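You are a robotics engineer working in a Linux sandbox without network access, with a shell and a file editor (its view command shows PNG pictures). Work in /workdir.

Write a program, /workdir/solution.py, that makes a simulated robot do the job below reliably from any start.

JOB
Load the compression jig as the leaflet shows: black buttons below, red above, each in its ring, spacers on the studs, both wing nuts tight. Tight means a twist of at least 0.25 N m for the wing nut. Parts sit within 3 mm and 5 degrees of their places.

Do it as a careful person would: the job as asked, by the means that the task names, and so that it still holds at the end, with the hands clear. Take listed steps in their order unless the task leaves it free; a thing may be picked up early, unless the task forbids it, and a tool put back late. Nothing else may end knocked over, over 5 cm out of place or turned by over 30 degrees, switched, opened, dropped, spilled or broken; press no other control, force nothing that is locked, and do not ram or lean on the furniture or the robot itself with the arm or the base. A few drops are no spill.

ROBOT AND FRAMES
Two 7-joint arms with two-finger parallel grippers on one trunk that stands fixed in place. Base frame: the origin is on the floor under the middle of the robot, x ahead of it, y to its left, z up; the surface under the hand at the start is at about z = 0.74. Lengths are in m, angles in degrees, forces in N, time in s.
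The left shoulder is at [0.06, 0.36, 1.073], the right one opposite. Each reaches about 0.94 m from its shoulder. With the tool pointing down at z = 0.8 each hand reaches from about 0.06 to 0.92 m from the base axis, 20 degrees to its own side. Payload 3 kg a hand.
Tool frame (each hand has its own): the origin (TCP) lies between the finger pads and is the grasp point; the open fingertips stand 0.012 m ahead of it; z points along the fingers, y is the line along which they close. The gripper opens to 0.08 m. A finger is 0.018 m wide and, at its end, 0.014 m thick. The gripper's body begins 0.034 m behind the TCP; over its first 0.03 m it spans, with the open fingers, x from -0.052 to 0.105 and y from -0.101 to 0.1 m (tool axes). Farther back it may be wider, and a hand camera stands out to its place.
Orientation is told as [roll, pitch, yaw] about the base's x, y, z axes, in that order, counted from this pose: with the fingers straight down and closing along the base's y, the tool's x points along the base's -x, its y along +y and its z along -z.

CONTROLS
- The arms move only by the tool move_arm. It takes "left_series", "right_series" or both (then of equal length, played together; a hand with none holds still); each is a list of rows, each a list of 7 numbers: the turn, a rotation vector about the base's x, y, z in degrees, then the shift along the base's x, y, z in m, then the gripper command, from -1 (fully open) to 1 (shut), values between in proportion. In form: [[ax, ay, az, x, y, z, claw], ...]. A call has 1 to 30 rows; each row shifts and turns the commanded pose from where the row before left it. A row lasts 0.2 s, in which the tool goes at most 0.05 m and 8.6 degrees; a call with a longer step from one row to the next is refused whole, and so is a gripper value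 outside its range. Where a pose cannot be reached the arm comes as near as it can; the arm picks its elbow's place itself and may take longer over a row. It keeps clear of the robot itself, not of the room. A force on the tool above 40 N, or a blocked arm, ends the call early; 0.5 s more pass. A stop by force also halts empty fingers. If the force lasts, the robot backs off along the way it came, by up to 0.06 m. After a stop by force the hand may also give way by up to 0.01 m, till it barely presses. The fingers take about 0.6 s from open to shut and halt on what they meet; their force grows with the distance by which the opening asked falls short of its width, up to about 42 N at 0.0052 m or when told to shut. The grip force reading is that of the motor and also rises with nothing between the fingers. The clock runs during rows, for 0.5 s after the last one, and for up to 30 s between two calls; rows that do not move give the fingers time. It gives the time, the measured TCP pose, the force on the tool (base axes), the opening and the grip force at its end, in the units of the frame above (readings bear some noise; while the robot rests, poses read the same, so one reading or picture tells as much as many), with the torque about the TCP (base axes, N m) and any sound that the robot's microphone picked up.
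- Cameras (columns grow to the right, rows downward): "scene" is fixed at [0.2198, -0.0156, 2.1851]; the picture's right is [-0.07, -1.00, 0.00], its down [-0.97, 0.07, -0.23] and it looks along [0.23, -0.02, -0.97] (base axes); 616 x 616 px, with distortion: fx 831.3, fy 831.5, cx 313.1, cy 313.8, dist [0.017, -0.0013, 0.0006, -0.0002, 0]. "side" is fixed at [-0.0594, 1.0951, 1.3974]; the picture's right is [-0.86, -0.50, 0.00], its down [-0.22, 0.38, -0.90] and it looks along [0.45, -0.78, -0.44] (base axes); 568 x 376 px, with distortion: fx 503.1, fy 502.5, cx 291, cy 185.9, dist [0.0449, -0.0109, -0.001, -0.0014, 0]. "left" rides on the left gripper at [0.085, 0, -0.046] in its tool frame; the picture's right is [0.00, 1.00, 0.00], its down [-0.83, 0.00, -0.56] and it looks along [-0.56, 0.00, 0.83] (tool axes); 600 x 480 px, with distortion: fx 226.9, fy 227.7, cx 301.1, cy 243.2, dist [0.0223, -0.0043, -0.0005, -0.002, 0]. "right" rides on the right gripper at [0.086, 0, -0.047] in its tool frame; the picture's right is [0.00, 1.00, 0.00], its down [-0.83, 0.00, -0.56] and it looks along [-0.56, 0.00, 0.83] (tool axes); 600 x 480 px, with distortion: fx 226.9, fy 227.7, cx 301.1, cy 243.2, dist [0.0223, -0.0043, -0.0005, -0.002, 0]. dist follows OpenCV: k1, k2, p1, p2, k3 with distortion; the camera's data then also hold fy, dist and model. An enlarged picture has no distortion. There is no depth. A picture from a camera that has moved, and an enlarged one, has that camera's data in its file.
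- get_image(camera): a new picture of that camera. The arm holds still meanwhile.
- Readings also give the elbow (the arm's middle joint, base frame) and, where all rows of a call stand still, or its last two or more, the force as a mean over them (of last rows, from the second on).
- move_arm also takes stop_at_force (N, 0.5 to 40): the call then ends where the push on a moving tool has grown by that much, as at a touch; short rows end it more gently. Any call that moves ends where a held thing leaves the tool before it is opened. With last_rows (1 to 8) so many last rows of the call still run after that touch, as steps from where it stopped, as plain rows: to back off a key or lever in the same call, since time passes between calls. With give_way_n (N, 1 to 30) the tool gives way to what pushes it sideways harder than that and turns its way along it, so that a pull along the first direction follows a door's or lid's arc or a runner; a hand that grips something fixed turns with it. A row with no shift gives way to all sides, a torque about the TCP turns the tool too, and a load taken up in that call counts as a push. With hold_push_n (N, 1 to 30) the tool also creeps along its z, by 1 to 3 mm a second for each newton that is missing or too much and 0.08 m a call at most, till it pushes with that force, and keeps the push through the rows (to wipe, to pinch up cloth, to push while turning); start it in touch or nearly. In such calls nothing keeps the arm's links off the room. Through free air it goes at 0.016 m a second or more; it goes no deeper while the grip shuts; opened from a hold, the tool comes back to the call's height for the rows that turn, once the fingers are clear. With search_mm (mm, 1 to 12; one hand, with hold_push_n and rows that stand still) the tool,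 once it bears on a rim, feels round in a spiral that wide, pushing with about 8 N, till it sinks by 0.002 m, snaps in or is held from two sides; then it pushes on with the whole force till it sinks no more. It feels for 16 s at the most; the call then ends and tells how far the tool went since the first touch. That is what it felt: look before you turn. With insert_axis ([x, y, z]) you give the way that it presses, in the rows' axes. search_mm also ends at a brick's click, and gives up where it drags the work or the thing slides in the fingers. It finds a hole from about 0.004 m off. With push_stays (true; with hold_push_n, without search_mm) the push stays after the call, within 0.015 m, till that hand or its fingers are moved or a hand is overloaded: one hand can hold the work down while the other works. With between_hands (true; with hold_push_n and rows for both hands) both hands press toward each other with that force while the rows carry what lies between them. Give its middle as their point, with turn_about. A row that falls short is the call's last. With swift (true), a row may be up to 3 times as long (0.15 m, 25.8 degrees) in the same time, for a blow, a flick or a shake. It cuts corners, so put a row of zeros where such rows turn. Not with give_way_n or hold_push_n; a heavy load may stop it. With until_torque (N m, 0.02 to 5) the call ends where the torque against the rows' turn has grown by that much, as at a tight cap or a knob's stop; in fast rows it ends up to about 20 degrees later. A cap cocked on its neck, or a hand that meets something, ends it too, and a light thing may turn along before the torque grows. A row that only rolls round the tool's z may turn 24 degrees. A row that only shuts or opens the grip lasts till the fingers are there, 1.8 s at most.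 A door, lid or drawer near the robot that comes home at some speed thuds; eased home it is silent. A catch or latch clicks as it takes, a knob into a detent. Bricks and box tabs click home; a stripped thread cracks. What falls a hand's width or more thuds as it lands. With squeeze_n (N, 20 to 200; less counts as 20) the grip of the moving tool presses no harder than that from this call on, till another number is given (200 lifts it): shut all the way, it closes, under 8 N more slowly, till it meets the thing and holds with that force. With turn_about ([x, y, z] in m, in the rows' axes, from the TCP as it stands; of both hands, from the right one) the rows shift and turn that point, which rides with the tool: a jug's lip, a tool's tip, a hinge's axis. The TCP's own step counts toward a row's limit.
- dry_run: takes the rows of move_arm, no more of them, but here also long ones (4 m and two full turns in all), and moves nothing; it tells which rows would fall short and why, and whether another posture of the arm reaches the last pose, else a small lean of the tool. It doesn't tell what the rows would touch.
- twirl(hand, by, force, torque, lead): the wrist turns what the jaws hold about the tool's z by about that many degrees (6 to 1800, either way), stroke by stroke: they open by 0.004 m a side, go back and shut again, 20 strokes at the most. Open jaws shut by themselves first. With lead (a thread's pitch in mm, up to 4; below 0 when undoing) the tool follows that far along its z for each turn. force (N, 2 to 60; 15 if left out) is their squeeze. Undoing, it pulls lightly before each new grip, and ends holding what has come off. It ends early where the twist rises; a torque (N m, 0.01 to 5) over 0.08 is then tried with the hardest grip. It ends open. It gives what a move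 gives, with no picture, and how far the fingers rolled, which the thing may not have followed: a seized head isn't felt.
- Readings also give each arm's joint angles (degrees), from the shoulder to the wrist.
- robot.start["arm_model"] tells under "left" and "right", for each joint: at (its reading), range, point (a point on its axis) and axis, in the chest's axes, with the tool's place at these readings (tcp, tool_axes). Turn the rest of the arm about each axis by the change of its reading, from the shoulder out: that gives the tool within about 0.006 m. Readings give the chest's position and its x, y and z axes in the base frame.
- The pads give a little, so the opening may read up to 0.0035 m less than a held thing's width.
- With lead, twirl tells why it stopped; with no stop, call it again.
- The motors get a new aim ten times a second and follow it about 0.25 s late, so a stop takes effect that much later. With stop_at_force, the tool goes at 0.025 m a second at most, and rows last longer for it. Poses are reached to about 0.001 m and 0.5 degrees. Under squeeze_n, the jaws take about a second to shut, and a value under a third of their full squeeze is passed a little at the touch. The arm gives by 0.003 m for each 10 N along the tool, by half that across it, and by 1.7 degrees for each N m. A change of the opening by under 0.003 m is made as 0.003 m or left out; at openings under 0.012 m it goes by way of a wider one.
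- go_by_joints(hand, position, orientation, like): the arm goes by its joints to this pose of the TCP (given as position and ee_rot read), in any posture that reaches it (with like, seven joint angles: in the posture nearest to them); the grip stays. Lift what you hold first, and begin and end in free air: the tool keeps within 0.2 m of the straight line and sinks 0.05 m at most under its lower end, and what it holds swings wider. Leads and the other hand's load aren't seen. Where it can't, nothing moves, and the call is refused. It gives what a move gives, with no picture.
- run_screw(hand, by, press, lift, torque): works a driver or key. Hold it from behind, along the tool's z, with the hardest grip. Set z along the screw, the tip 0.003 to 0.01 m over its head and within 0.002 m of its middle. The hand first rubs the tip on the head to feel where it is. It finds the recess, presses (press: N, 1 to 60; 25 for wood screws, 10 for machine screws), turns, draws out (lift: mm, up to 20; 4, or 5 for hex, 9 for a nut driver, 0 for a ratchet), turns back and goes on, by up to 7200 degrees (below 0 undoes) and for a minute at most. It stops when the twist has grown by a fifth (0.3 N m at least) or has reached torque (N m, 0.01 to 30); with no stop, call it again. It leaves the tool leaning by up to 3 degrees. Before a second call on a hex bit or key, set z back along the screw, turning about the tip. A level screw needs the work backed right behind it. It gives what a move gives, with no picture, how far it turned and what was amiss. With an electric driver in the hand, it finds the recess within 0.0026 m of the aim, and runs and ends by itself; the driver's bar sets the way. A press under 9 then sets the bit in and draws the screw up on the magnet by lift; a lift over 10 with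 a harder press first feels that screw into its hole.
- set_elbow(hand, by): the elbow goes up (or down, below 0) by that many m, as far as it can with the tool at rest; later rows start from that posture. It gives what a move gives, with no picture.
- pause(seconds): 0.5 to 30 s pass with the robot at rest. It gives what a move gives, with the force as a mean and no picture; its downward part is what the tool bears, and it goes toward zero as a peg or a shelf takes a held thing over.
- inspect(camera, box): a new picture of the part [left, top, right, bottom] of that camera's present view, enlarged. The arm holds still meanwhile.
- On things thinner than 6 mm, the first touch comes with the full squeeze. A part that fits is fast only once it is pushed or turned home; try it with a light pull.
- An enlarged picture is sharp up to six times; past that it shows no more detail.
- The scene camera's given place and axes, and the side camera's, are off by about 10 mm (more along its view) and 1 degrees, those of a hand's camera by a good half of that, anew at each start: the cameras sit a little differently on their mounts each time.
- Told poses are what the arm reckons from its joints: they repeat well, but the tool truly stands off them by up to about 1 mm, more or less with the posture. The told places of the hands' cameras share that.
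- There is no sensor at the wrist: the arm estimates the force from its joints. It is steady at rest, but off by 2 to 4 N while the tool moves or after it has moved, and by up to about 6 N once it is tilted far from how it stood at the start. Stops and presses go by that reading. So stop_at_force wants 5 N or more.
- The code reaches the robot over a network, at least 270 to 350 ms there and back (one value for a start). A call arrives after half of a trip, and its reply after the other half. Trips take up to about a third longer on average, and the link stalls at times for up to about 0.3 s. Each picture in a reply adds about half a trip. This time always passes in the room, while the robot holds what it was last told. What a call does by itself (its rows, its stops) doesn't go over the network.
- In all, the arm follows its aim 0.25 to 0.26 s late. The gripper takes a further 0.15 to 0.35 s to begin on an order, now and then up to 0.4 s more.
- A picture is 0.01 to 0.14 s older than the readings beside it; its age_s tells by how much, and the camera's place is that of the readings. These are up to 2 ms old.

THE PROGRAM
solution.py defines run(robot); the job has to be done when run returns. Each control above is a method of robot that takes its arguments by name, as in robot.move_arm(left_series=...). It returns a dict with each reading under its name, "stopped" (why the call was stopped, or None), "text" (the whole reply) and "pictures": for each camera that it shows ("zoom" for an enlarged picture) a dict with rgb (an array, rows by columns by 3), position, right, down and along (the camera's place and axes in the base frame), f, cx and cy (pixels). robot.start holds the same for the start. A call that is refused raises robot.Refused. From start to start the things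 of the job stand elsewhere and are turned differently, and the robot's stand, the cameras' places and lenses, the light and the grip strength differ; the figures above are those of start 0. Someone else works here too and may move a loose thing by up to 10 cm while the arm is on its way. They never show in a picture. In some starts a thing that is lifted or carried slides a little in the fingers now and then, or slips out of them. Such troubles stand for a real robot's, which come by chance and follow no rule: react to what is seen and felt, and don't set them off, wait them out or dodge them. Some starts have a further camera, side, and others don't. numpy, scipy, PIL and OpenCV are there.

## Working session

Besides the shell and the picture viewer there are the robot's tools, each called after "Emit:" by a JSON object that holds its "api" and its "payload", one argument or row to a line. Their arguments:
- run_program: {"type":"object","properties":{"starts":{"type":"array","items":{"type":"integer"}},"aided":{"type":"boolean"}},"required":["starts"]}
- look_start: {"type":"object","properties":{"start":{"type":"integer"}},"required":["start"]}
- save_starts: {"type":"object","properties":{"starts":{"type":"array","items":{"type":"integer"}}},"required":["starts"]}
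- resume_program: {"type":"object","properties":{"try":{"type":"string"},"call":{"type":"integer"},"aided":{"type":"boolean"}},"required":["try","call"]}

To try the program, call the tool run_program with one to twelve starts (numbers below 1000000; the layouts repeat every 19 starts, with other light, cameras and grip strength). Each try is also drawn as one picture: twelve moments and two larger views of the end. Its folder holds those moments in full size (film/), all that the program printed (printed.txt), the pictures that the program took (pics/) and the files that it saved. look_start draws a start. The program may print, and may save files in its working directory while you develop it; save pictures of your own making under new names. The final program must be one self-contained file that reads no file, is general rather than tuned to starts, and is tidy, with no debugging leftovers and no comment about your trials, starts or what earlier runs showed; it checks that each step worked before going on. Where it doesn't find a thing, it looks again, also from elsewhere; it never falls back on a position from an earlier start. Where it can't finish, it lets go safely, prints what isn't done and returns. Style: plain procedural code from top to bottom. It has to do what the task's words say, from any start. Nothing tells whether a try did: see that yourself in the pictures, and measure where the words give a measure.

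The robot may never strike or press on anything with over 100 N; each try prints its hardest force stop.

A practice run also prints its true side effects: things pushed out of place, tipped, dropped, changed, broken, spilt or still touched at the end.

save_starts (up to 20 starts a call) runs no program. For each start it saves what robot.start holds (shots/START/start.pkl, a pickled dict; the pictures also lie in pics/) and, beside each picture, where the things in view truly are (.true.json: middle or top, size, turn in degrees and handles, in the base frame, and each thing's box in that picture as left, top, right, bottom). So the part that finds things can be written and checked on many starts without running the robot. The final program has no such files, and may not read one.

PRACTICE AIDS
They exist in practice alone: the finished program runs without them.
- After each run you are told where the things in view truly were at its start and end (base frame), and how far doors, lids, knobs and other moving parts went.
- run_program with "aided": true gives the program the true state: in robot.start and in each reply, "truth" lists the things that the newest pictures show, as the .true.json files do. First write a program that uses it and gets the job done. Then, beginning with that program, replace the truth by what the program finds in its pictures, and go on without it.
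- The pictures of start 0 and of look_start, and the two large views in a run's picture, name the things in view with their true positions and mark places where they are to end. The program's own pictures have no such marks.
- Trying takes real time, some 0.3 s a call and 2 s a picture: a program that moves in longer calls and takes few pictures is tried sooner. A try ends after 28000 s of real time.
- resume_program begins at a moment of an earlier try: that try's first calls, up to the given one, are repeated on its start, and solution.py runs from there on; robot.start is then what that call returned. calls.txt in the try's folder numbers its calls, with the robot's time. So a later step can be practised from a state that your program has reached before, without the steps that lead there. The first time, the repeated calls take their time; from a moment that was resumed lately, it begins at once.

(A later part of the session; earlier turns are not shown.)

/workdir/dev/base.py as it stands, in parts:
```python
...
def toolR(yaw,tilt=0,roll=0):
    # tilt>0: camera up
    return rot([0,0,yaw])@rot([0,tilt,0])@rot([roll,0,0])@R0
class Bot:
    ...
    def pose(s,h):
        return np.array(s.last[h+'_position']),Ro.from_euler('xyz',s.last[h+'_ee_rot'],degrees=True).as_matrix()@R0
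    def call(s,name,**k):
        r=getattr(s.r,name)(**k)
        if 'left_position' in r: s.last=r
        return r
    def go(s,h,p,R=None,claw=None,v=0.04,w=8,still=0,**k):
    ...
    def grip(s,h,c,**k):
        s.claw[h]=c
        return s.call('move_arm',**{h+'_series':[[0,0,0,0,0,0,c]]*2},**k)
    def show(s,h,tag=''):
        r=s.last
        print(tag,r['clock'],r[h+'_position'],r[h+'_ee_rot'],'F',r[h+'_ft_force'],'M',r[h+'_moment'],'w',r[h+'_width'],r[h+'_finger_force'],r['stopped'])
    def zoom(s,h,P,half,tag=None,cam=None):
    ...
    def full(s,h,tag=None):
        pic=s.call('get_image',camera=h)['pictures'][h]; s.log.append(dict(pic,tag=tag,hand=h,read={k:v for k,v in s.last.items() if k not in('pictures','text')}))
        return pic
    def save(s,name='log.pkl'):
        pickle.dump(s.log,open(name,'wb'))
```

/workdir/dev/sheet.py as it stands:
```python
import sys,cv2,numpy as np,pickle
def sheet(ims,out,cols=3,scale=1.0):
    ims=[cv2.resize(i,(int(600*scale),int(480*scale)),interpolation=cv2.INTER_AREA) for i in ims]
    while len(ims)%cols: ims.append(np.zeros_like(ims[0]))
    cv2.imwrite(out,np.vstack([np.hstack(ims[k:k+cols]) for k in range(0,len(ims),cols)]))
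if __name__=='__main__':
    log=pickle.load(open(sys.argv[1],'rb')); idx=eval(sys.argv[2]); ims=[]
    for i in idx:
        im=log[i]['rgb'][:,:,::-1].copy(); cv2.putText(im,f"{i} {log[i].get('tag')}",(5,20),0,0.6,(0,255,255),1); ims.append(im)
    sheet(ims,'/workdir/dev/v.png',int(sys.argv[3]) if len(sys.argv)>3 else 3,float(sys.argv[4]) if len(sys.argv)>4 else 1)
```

View /workdir/dev/v1.png

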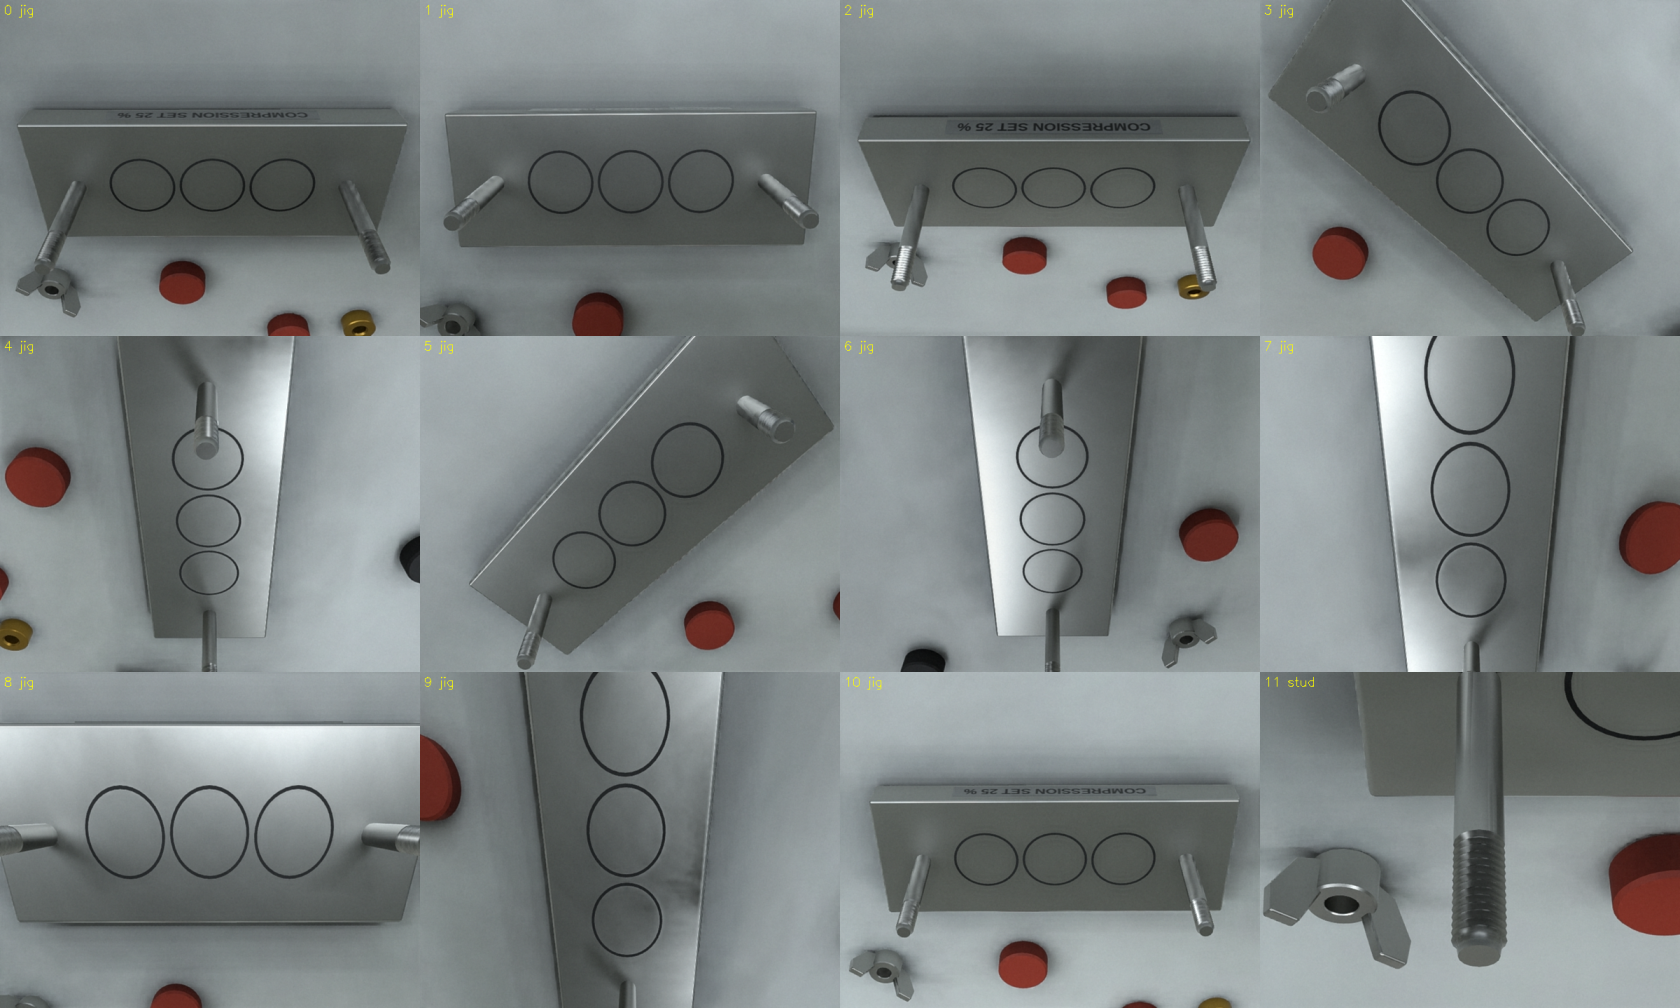

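View /workdir/dev/v2.png

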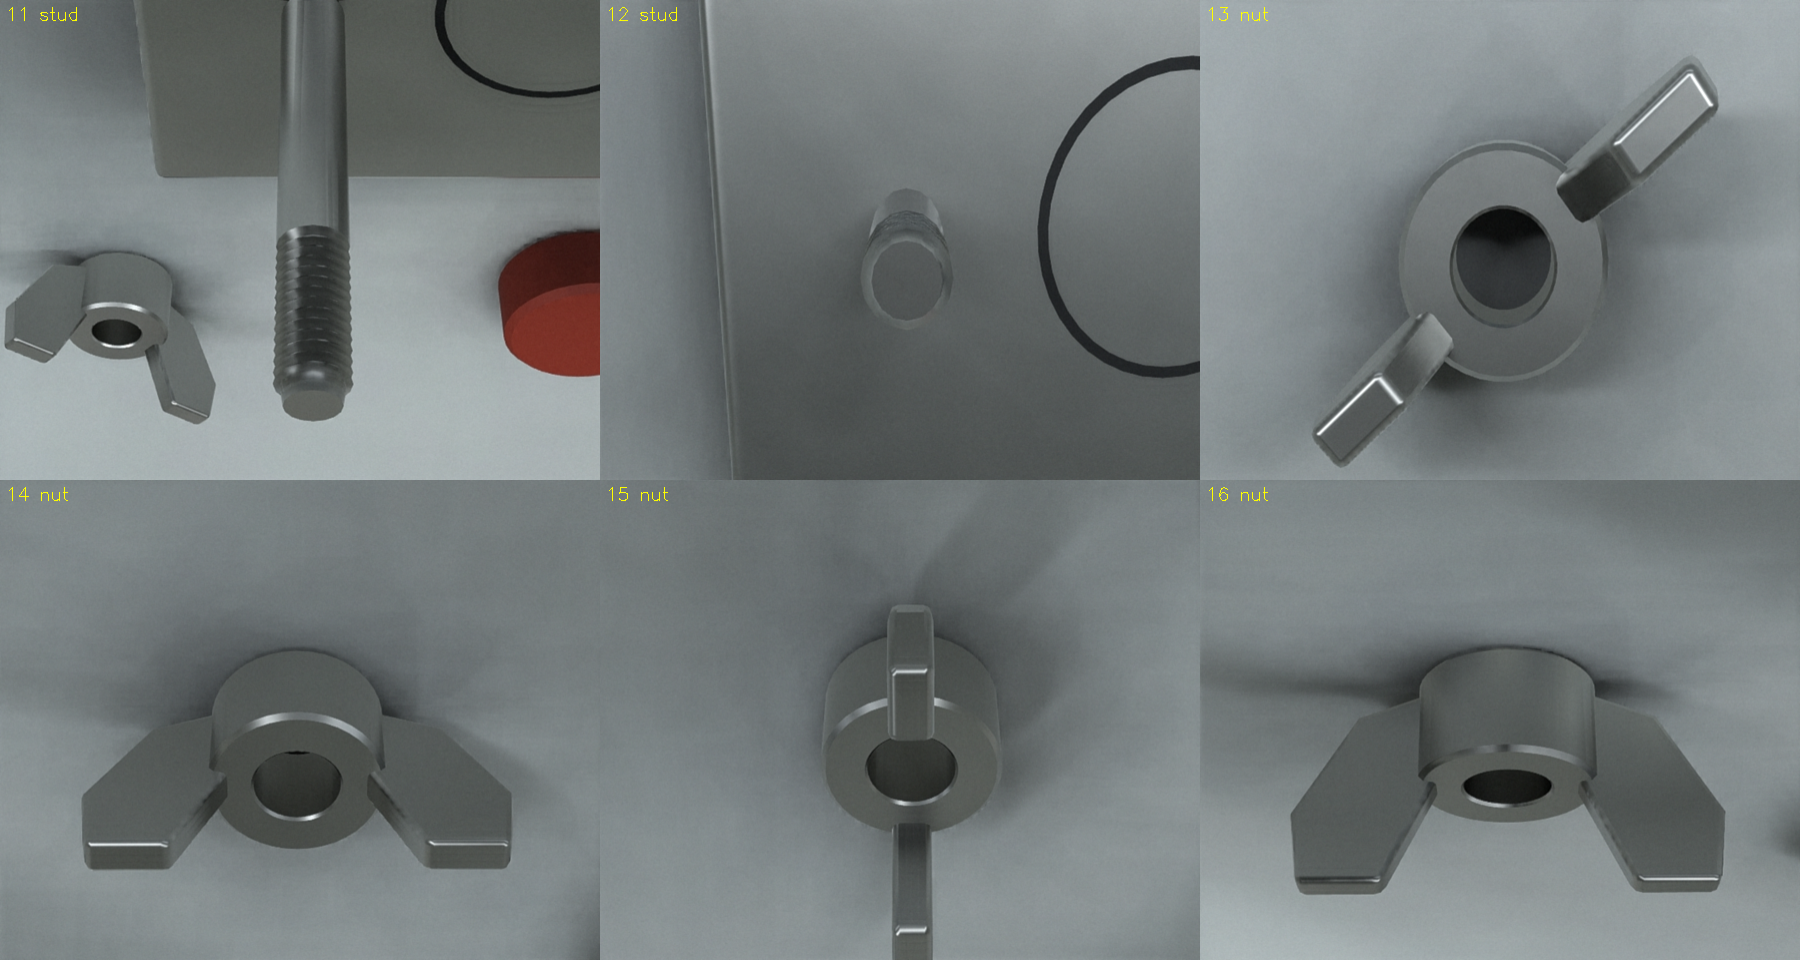

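View /workdir/dev/v.png

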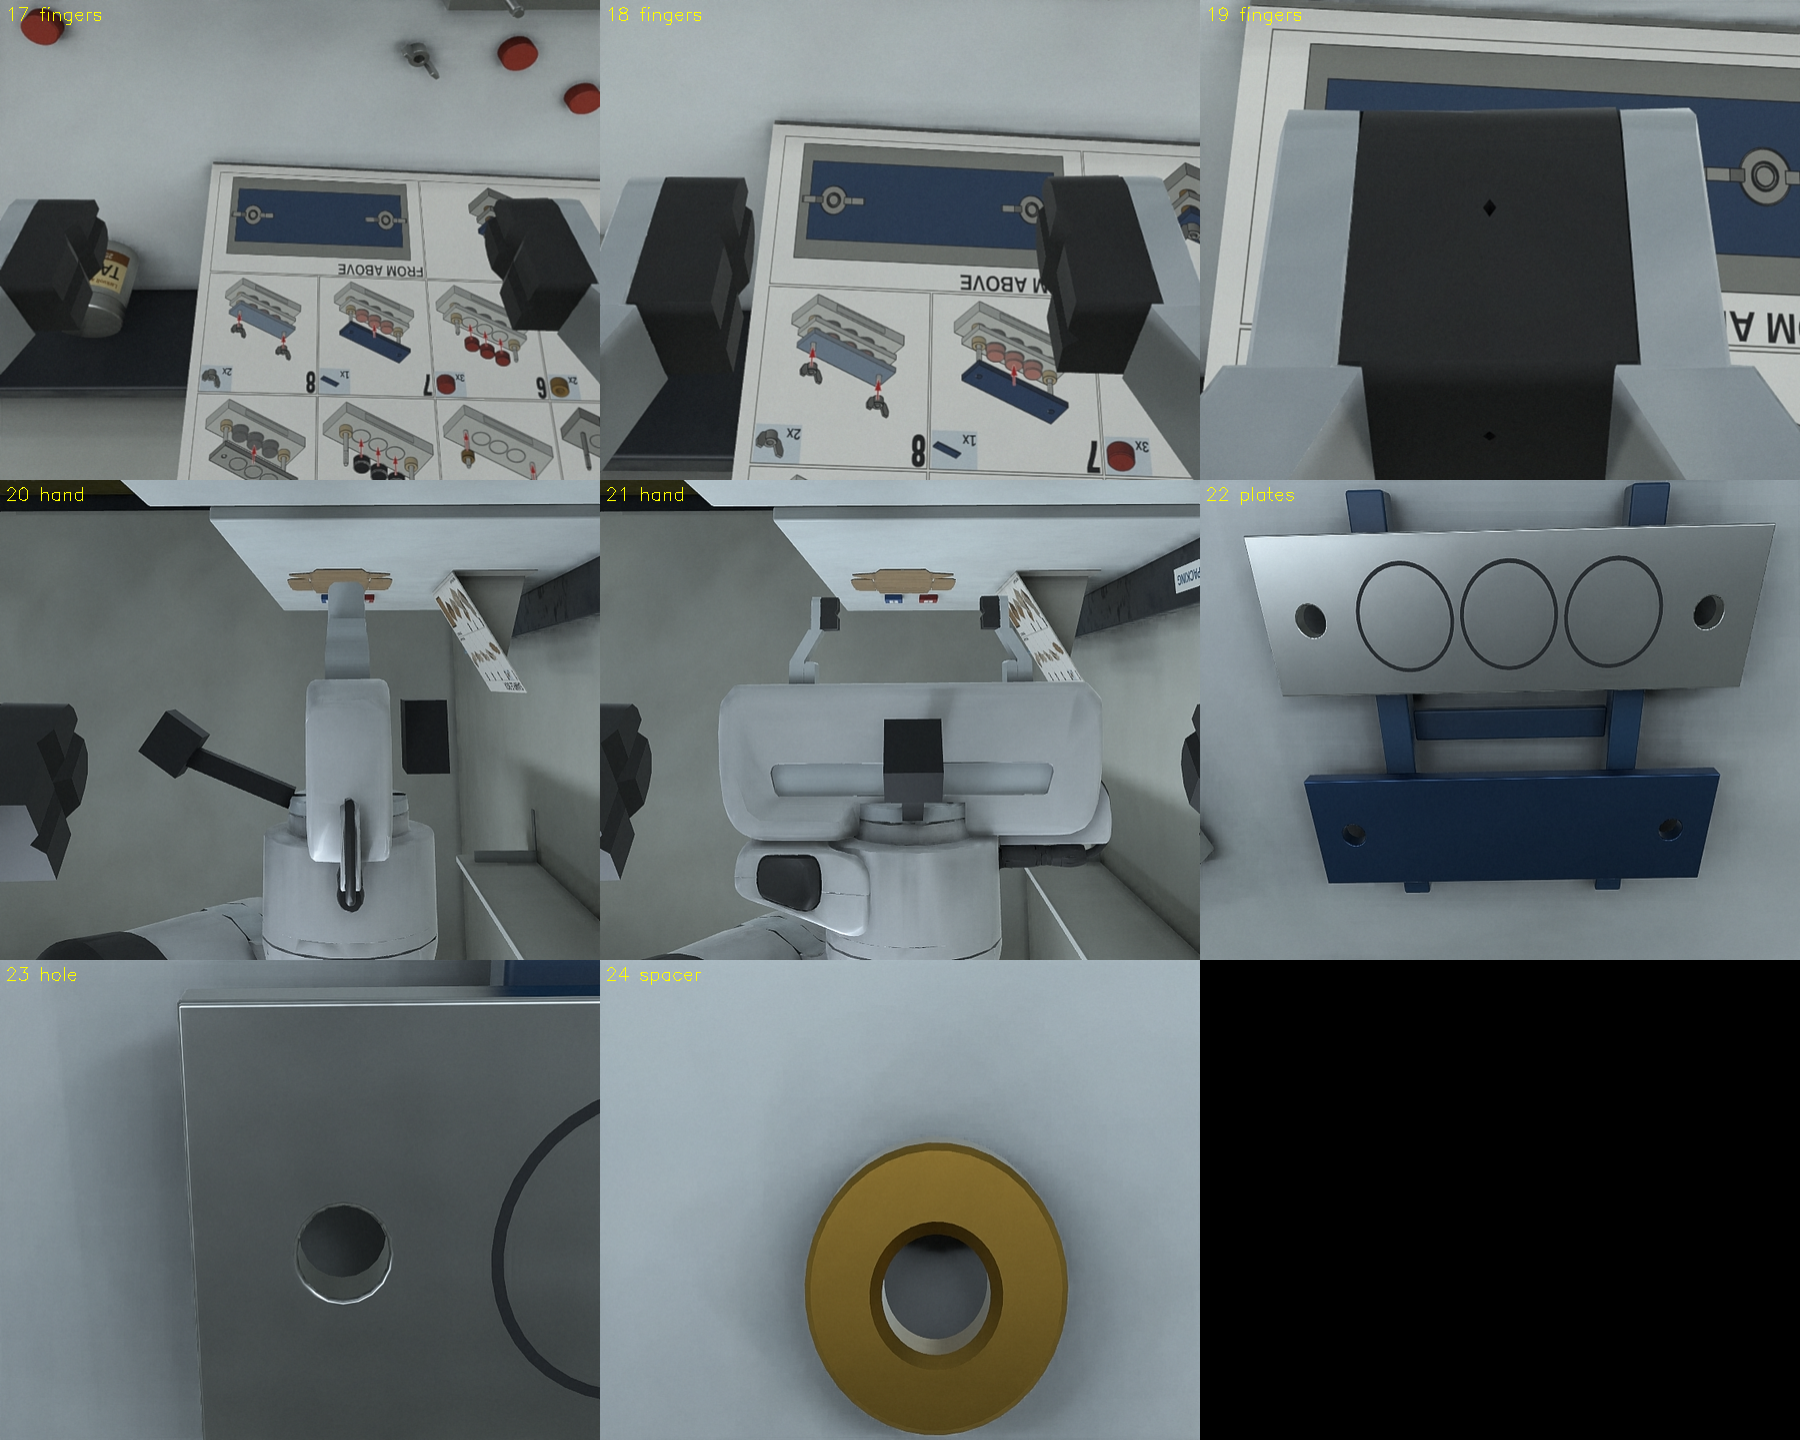

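```bash
cd /workdir; cat > dev/vis.py <<'E'
import numpy as np, cv2, pickle
from scipy.spatial.transform import Rotation as Ro
from scipy.optimize import least_squares
from scipy.ndimage import map_coordinates, gaussian_filter, gaussian_filter1d
np.set_printoptions(precision=4,suppress=True,linewidth=200)
def camof(pic,d=np.zeros(9)):
    A=np.array([pic['right'],pic['down'],pic['along']]).T
    U,_,V=np.linalg.svd(A); A=U@V
    k=pic['f']/227.3
    return dict(p=pic['position']+A@d[:3],A=A@Ro.from_rotvec(d[3:6]).as_matrix(),f=pic['f']*(1+d[6]),c=np.array([pic['cx']+k*d[7],pic['cy']+k*d[8]]))
def proj(c,P):
    q=(np.asarray(P)-c['p'])@c['A']
    return c['c']+c['f']*q[...,:2]/q[...,2:]
def back(c,uv,z):
    uv=np.asarray(uv,float)
    r=np.concatenate([(uv-c['c'])/c['f'],np.ones(uv.shape[:-1]+(1,))],-1)@c['A'].T
    return c['p']+r*((z-c['p'][2])/r[...,2:])
def ortho(pic,c,ctr,half,res,z,yaw=0):
    g=np.arange(-half,half,res); X,Y=np.meshgrid(g,g)
    ca,sa=np.cos(yaw),np.sin(yaw)
    P=np.stack([ctr[0]+ca*X-sa*Y,ctr[1]+sa*X+ca*Y,np.full_like(X,z)],-1)
    uv=proj(c,P).astype(np.float32)
    return cv2.remap(pic['rgb'],uv[...,0],uv[...,1],cv2.INTER_LINEAR),g
E
cat > dev/cal1.py <<'E'
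from vis import *
log=pickle.load(open('../runs/003_start0/log.pkl','rb'))
views=[]
for i in range(13):
    pic=log[i]; c=camof(pic); g=gaussian_filter(pic['rgb'].astype(float).mean(2),0.7)
    im,gr=ortho(pic,c,[0.568,0],0.09,0.0004,0.752)
    G=im.astype(np.float32).mean(2); L=np.log(G+5); bh=cv2.morphologyEx(L,cv2.MORPH_BLACKHAT,np.ones((9,9)))
    best=None
    for r in (0.0150,0.0155,0.016,0.0165):
      for sp in (0.033,0.034,0.035,0.036):
        T=np.zeros((281,101),np.float32)
        for k in(-1,0,1): cv2.circle(T,(50*16,int((140+k*sp/0.0004)*16)),int(r/0.0004*16),1,3,shift=4)
        m=cv2.matchTemplate(np.minimum(bh,0.5),T,cv2.TM_CCORR); _,mx,_,loc=cv2.minMaxLoc(m)
        if best is None or mx>best[0]: best=(mx,r,sp,gr[loc[0]+50]+0.568,gr[loc[1]+140])
    print(i,np.array(best))
    if i>10: continue
    obs=[]
    for k in (-1,0,1):
        ctr=np.array([best[3],best[4]+k*best[2]]); r=best[1]
        for it in range(3):
            th=np.linspace(0,2*np.pi,90,endpoint=False); n=np.stack([np.cos(th),np.sin(th)],1)
            s=np.arange(-0.002,0.002,0.00005) if it==0 else np.arange(-0.0012,0.0012,0.00005)
            P=ctr+n[:,None]*(r+s)[None,:,None]; P=np.concatenate([P,np.full(P.shape[:2]+(1,),0.752)],-1)
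            uv=proj(c,P); v=map_coordinates(g,[uv[...,1],uv[...,0]],order=1,cval=np.nan)
            ok=np.isfinite(v).all(1); v=np.nan_to_num(v)
            bg=np.minimum(v[:,:4].mean(1),v[:,-4:].mean(1)); w=np.maximum(bg[:,None]*0.85-v,0); ok&=w.max(1)>0.15*bg
            off=(w*s).sum(1)/(w.sum(1)+1e-9); Q=ctr+n*(r+off)[:,None]
            f=least_squares(lambda x:np.linalg.norm(Q[ok]-x[:2],axis=1)-x[2],[*ctr,r],loss='cauchy',f_scale=1e-4,x_scale=1e-3); ctr=f.x[:2]; r=f.x[2]
        good=np.abs(f.fun)<3e-4
        obs.append((k,proj(c,np.c_[Q[ok][good],np.full(good.sum(),0.752)])))
    views.append((pic,obs))
pickle.dump(views,open('views1.pkl','wb'))
def res(x,mode,per=None):
    d=np.zeros(9); d[:6]=x[:6]
    if mode>0: d[6]=x[12]
    if mode>1: d[7:]=x[13:15]*1000
    out=[]
    for j,(pic,obs) in enumerate(views):
        c=camof(pic,d)
        if per is not None: c['p']=c['p']+per[3*j:3*j+3]
        for k,uv in obs:
            Q=back(c,uv,x[8]); ctr=x[6:8]+k*x[11]*np.array([np.cos(x[9]),np.sin(x[9])])
            out.append(np.linalg.norm(Q[:,:2]-ctr,axis=1)-x[10])
    return out
for mode in range(3):
    x0=np.r_[np.zeros(6),0.568,0,0.752,np.pi/2,0.016,0.035,0,0,0]
    f=least_squares(lambda x:np.concatenate(res(x,mode)),x0,x_scale=1e-3)
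    print(mode,f.x[:3]*1e3,np.degrees(f.x[3:6]),f.x[6:]*1e3,'rms',np.std(f.fun)*1e3)
    g=least_squares(lambda x:np.r_[np.concatenate(res(x[:15],mode,x[15:])),x[15:]*0.5],np.r_[f.x,np.zeros(3*len(views))],x_scale=1e-3)
    print('  per',g.x[:3]*1e3,np.degrees(g.x[3:6]),g.x[6:15]*1e3,'rms',np.std(g.fun)*1e3); print(g.x[15:].reshape(-1,3).T*1e3)
E
cd dev; python3 cal1.py
```

```text
0 [950.1885   0.0165   0.036    0.5792  -0.    ]
1 [1176.8827    0.0165    0.036     0.5752   -0.0004]
2 [817.1547   0.0165   0.036    0.5836   0.0004]
3 [1102.8337    0.0165    0.036     0.5736    0.0044]
4 [953.9659   0.0165   0.036    0.5692   0.01  ]
5 [1108.2302    0.0165    0.036     0.5728   -0.004 ]
6 [980.3772   0.0165   0.036    0.5688  -0.0096]
7 [1063.3542    0.0165    0.036     0.5684   -0.0016]
8 [1085.9941    0.0165    0.036     0.5712   -0.0008]
9 [1053.3411    0.0165    0.036     0.57      0.0024]
10 [1287.0186    0.0165    0.036     0.5796    0.0008]
11 [202.3418   0.0165   0.034    0.582   -0.032 ]
12 [273.4698   0.0165   0.036    0.5712  -0.034 ]
0 [ 1.6126 -2.9996  3.4752] [ 0.2925 -0.3446  0.1762] [ 569.0599    0.3122  758.1152 1570.919    15.8513   35.0693    0.        0.        0.    ] rms 0.16253631845657518
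  per [ 1.1422 -3.6492  3.8837] [ 0.2162 -0.2011  0.0898] [  568.9975     0.336    757.5514  1573.1771    15.8553    35.0769 -1069.3744  1177.2865 -1648.1045] rms 0.025295298054114
[[ 0.0798  0.1817  0.2179 -0.0548  0.1073 -0.0003  0.0146 -0.0608 -0.0433 -0.3143 -0.1279]
 [-0.2416  0.378  -0.4012 -0.1274  0.0062 -0.0671  0.2705 -0.1186  0.5063  0.1003 -0.3055]
 [-0.2291  0.2653 -0.2857  0.0347  0.0797 -0.0419  0.3951  0.103   0.0049 -0.1209 -0.2051]]
1 [ 1.6095 -2.9635  3.879 ] [ 0.3033 -0.3443  0.1763] [ 569.0572    0.3123  758.1152 1570.9199   15.8568   35.0813   -2.4003    0.        0.    ] rms 0.16191537006154028
  per [ 1.142  -3.6272  3.9814] [ 0.2216 -0.2011  0.0897] [  568.9965     0.3362   757.5288  1573.1781    15.8615    35.0905    -0.8004 -3585.5941 -8113.0122] rms 0.025238654975956808
[[ 0.0663  0.1727  0.2121 -0.0547  0.1064  0.0004  0.0133 -0.062  -0.0313 -0.3164 -0.1068]
 [-0.2417  0.3776 -0.4016 -0.1258 -0.0094 -0.0687  0.2866 -0.1313  0.5067  0.1131 -0.3055]
 [-0.244   0.2538 -0.3092  0.0422  0.0681 -0.0341  0.384   0.1436  0.0261 -0.0801 -0.2503]]
2 [ 1.6225 -2.9943  2.7262] [ 0.07   -0.273   0.1741] [ 569.0555    0.3144  758.1056 1571.0086   15.8581   35.0833    2.4516    0.2936    0.9029] rms 0.16088015212374862
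  per [ 1.1042 -3.5995  3.3422] [ 0.0874 -0.234   0.0929] [ 568.9992    0.3359  757.5894 1573.1304   15.8504   35.0658    2.3217   -0.1727    0.5461] rms 0.024874987555219663
[[ 0.1401  0.1983  0.2611 -0.0635  0.1088 -0.0205  0.0178 -0.0542 -0.0901 -0.3174 -0.1806]
 [-0.2381  0.3811 -0.4039 -0.1395  0.0574 -0.0435  0.2191 -0.0674  0.5126  0.0497 -0.3276]
 [-0.3024  0.1777 -0.2951  0.0407  0.0131 -0.0019  0.3288  0.1548  0.0258 -0.0681 -0.0734]]
```

```bash
cd /workdir/dev; cat >> vis.py <<'E'
def plane(pic,c,o,ex,ey,xr,yr,res,grid=0.005,gain=1.0):
    xs=np.arange(xr[0],xr[1],res); ys=np.arange(yr[1],yr[0],-res); X,Y=np.meshgrid(xs,ys)
    P=np.array(o)+X[...,None]*np.array(ex)+Y[...,None]*np.array(ey)
    uv=proj(c,P).astype(np.float32)
    im=cv2.remap(pic['rgb'],uv[...,0],uv[...,1],cv2.INTER_CUBIC)[:,:,::-1].copy()
    im=np.clip(im*gain,0,255).astype(np.uint8); ov=im.copy()
    for x in np.arange(np.ceil(xr[0]/grid)*grid,xr[1],grid):
        u=int(round((x-xr[0])/res)); cv2.line(ov,(u,0),(u,im.shape[0]),(0,255,255),1); cv2.putText(im,f'{x*1e3:.0f}',(u+2,12),0,0.4,(0,255,255)); cv2.putText(ov,f'{x*1e3:.0f}',(u+2,12),0,0.4,(0,255,255))
    for y in np.arange(np.ceil(yr[0]/grid)*grid,yr[1],grid):
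        v=int(round((yr[1]-y)/res)); cv2.line(ov,(0,v),(im.shape[1],v),(0,255,255),1); cv2.putText(im,f'{y*1e3:.0f}',(2,v-2),0,0.4,(0,255,255)); cv2.putText(ov,f'{y*1e3:.0f}',(2,v-2),0,0.4,(0,255,255))
    return cv2.addWeighted(im,0.75,ov,0.25,0)
def hcat(ims):
    H=max(i.shape[0] for i in ims)
    return np.hstack([np.pad(i,((0,H-i.shape[0]),(0,4),(0,0))) for i in ims])
def vcat(ims):
    W=max(i.shape[1] for i in ims)
    return np.vstack([np.pad(i,((0,4),(0,W-i.shape[1]),(0,0))) for i in ims])
E
cat > g1.py <<'E'
from vis import *
log=pickle.load(open('../runs/003_start0/log.pkl','rb'))
d=np.r_[np.array([1.14,-3.65,3.88])*1e-3,np.radians([0.216,-0.201,0.09]),0,0,0]
a=plane(log[11],camof(log[11],d),[0.569,-0.068,0.74],[0,1,0],[0,0,1],(-0.012,0.012),(0.01,0.08),0.0001,gain=1.3)
b=plane(log[2],camof(log[2],d),[0.569-0.035,0,0.74],[0,1,0],[0,0,1],(-0.1,-0.06),(-0.005,0.025),0.0001,gain=1.3)
b2=plane(log[2],camof(log[2],d),[0.569,0,0.74],[0,1,0],[0,0,1],(-0.09,-0.05),(0.0,0.08),0.0002,gain=1.3)
e=np.array([np.cos(np.radians(-50)),np.sin(np.radians(-50)),0])
c=plane(log[16],camof(log[16],d),[0.481,-0.205,0.74],e,[0,0,1],(-0.025,0.025),(-0.005,0.025),0.00007,gain=1.3)
f=plane(log[13],camof(log[13],d),[0.481,-0.205,0.7525],e,np.cross([0,0,1],e),(-0.025,0.025),(-0.012,0.012),0.00007,gain=1.3)
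k=plane(log[1],camof(log[1],d),[0.569,0,0.7575],[0,1,0],[1,0,0],(-0.1,0.1),(-0.04,0.04),0.00013,grid=0.01,gain=1.3)
cv2.imwrite('v.png',vcat([hcat([a,vcat([b,b2]),vcat([c,f])]),k]))
R0=np.diag([-1.,1,-1])
ims=[]
for i,ex in((20,0),(21,1)):
    r=log[i]['read']; p=np.array(r['right_position']); R=Ro.from_euler('xyz',r['right_ee_rot'],degrees=True).as_matrix()@R0
    ims.append(plane(log[i],camof(log[i]),p,R[:,ex],-R[:,2],(-0.13,0.13),(-0.03,0.17),0.0003,grid=0.01))
cv2.imwrite('v1.png',hcat(ims))
E
python3 g1.py
```

```text
(no output)
```

View /workdir/dev/v.png

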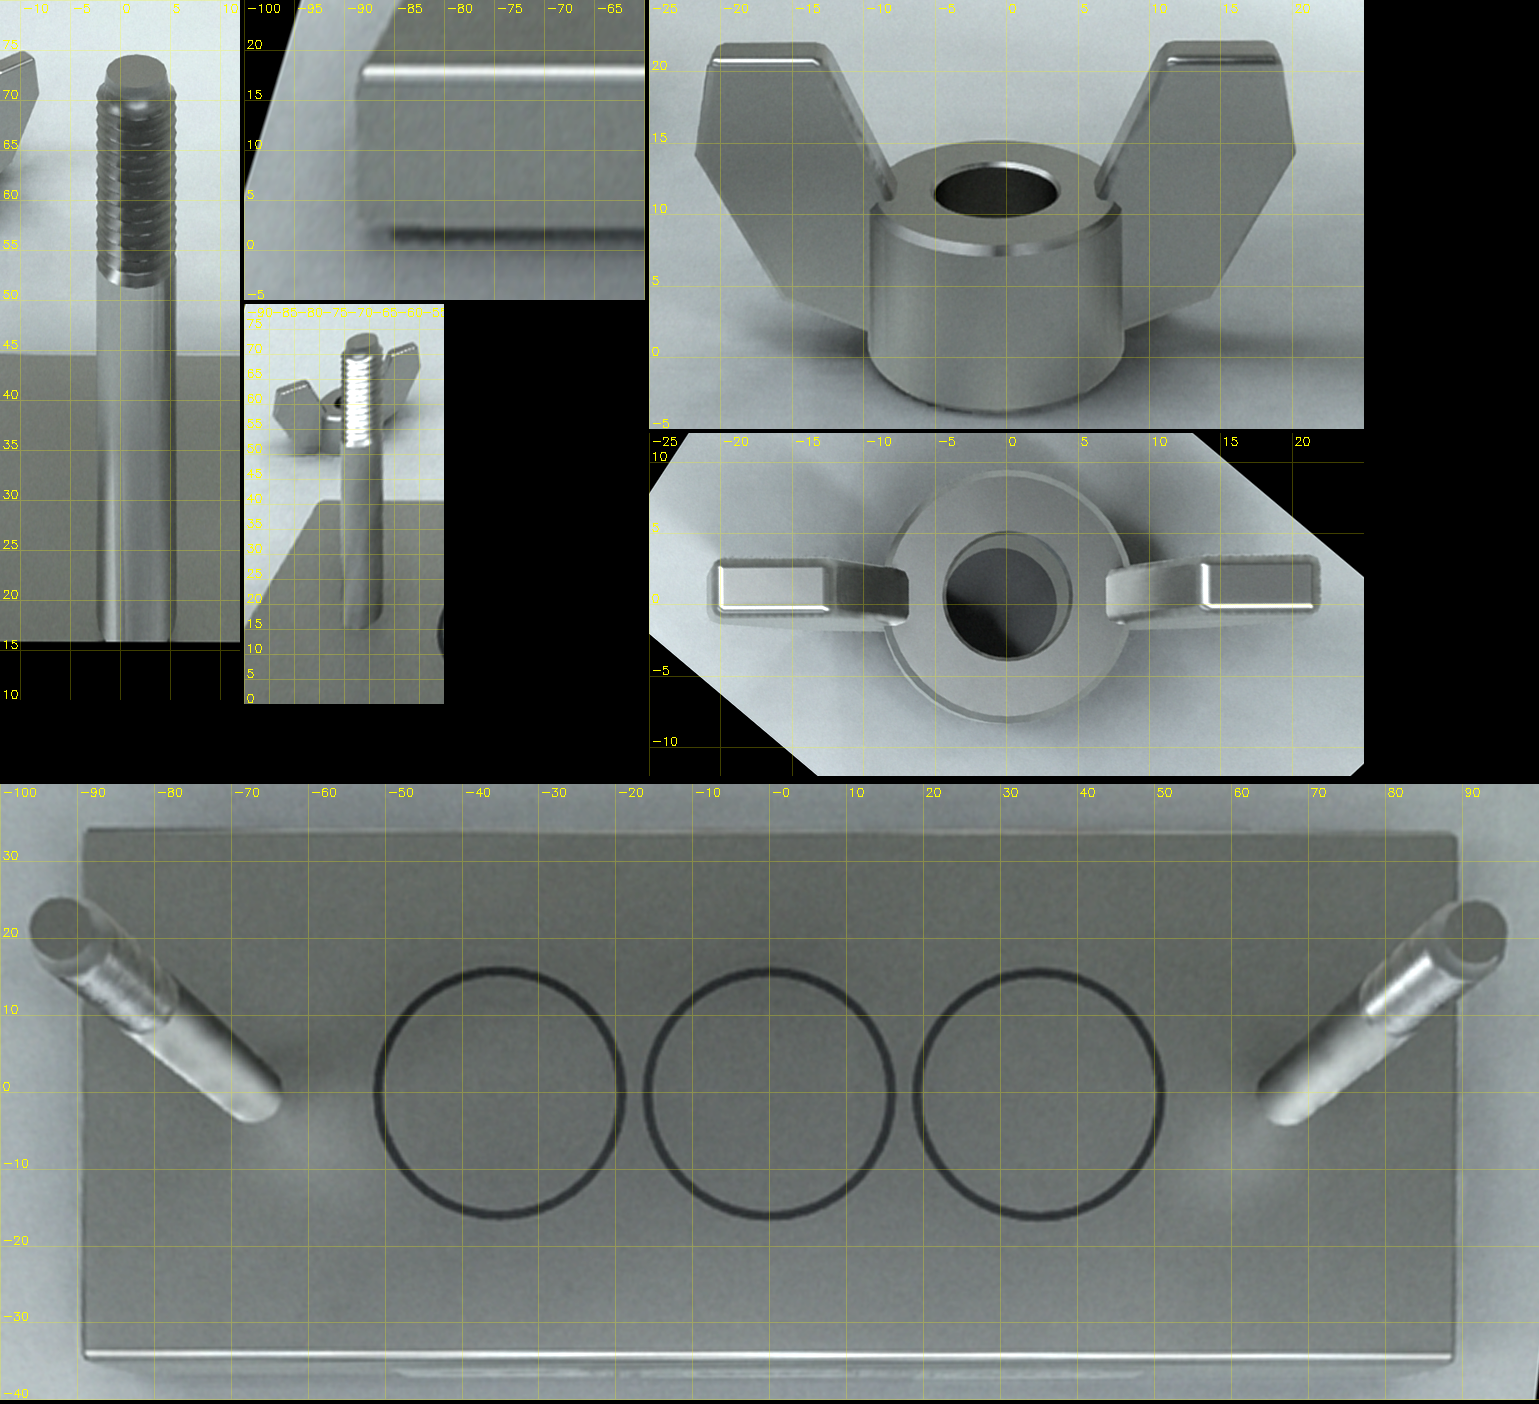

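View /workdir/dev/v1.png

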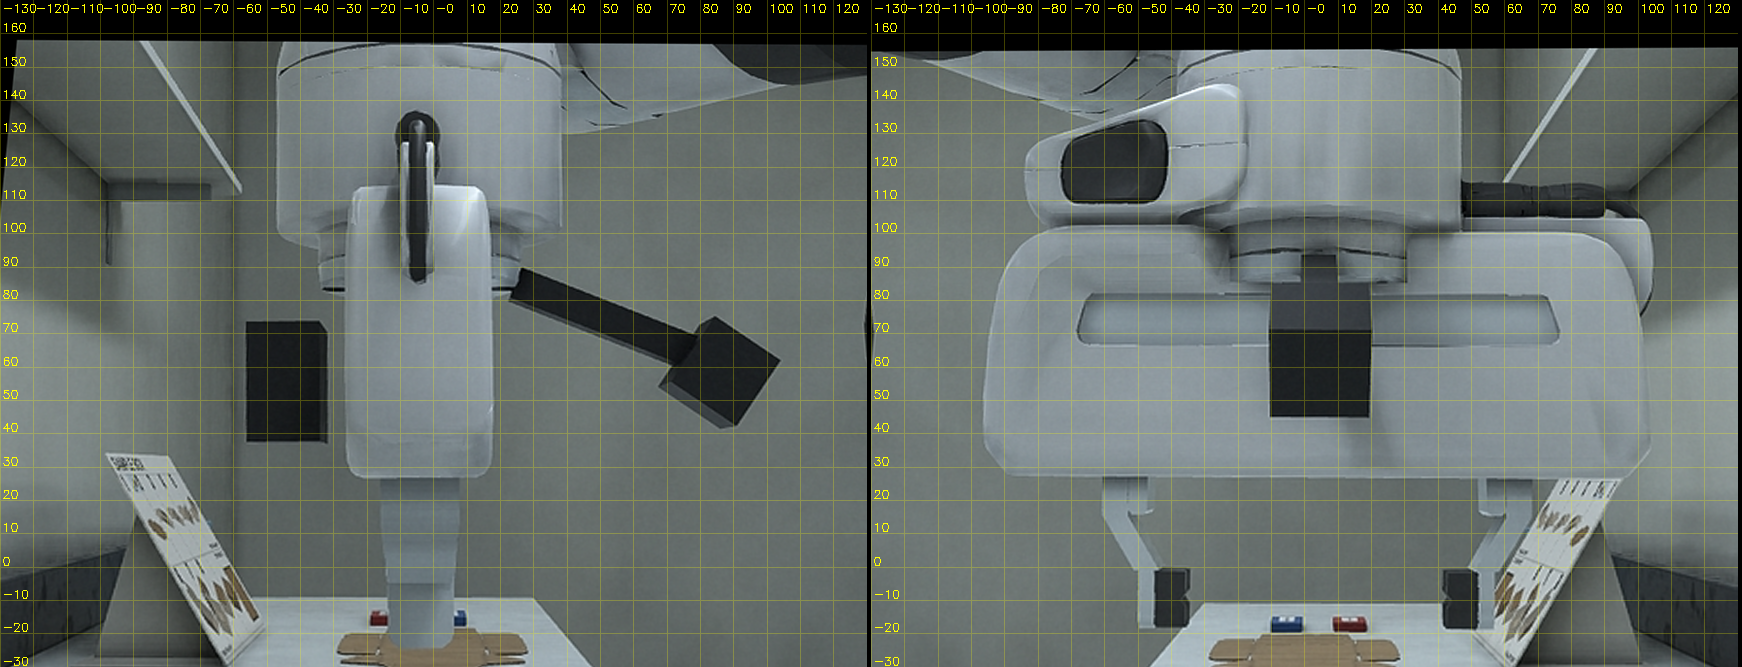

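```bash
cd /workdir
cat > dev/e2.py <<'E'
def run(robot):
    b=Bot(robot); T=0.74
    def cl(w): return 1-w/0.04
    def truth(cam='scene'):
        r=b.call('get_image',camera=cam)
        for t in r['truth']:
            c=t['centre']
            if abs(c[0]-0.568)<0.04 and abs(c[1])<0.1: print('   ',t['name'],c,t['yaw'],t['tilt'],t['foot_top_z'])
    def fine(h,p,R,tag):
        for i in range(2):
            b.go(h,p,R,still=2); print('  fine',tag,(b.pose(h)[0]-p)*1e3,b.last[h+'_ee_rot'])
    def pick(h,xy,z,yaw,w,tag):
        R=toolR(yaw)
        b.go(h,[*xy,0.87],R,cl(w+0.016)); b.go(h,[*xy,z+0.03],R); 
        b.zoom(h,[*xy,z-0.005],70,tag+' pre')
        b.go(h,[*xy,z],R,v=0.015,still=1); b.show(h,'down')
        b.grip(h,1); b.show(h,'grip'); b.go(h,[*xy,0.86],R,v=0.03,still=2); b.show(h,'lifted')
        p,_=b.pose(h); b.zoom(h,p-[0,0,0.008],50 if w<0.045 else 200,tag+' held')
    def place(h,xy,z0,z1,yaw,w,tag):
        R=toolR(yaw)
        b.go(h,[*xy,0.86],R); fine(h,np.array([*xy,z0]),R,tag); b.show(h,'hover')
        b.zoom(h,[*xy,z0-0.015],50 if w<0.045 else 200,tag+' hover')
        b.go(h,[*xy,z1],R,v=0.004,still=2,stop_at_force=8); b.show(h,'in')
        b.grip(h,cl(w+0.012)); b.show(h,'open'); b.go(h,[*xy,0.87],R); truth()
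    print(robot.start['truth'][:2])
    b.go('right',[0.4,-0.5,1.0])
    SA,SB=[0.5685,0.0665],[0.5685,-0.0665]
    pick('left',[0.436,0.317],T+0.014,0,0.022,'sp'); place('left',SA,T+0.073+0.024,T+0.041,0,0.022,'sp')
    pick('left',[0.471,0.454],T+0.014,0,0.022,'sp'); place('left',[0.5685,-0.068],T+0.073+0.024,T+0.041,0,0.022,'sp')
    b.go('left',[0.45,0.45,1.0])
    for xy,y in (([0.476,-0.139],0),([0.443,0.035],0.035),([0.564,-0.408],-0.035)):
        pick('right',xy,T+0.015,90,0.029,'bt'); place('right',[0.5685,y],T+0.055,T+0.0325,90,0.029,'bt')
    b.go('right',[0.4,-0.5,1.0])
    pick('left',[0.554,0.252],T+0.014+0.008,-108,0.048,'mp'); place('left',[0.5685,0],T+0.073+0.014,T+0.0305+0.008+0.002,-90,0.048,'mp')
    pick('left',[0.652,0.491],T+0.014,0,0.022,'sp'); place('left',[0.5685,0.0685],T+0.073+0.024,T+0.0385+0.0145,0,0.022,'sp')
    pick('left',[0.698,0.102],T+0.014,-45,0.022,'sp'); place('left',SB,T+0.073+0.024,T+0.0385+0.0145,0,0.022,'sp')
    b.go('left',[0.45,0.45,1.0])
    for xy,y in (([0.653,-0.019],0),([0.705,0.053],0.035),([0.624,-0.404],-0.035)):
        pick('right',xy,T+0.015,0 if y<0.01 else 45,0.029,'bt'); place('right',[0.5685,y],T+0.075,T+0.053,90,0.029,'bt')
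    b.go('right',[0.4,-0.5,1.0])
    pick('left',[0.630,0.228],T+0.014+0.008,-108,0.048,'tp'); place('left',[0.5685,0],T+0.073+0.014,T+0.051+0.008,-90,0.048,'tp')
    b.go('left',[0.45,0.45,1.0])
    b.save()
E
cat dev/base.py dev/e2.py > solution.py
```

```text
(no output)
```

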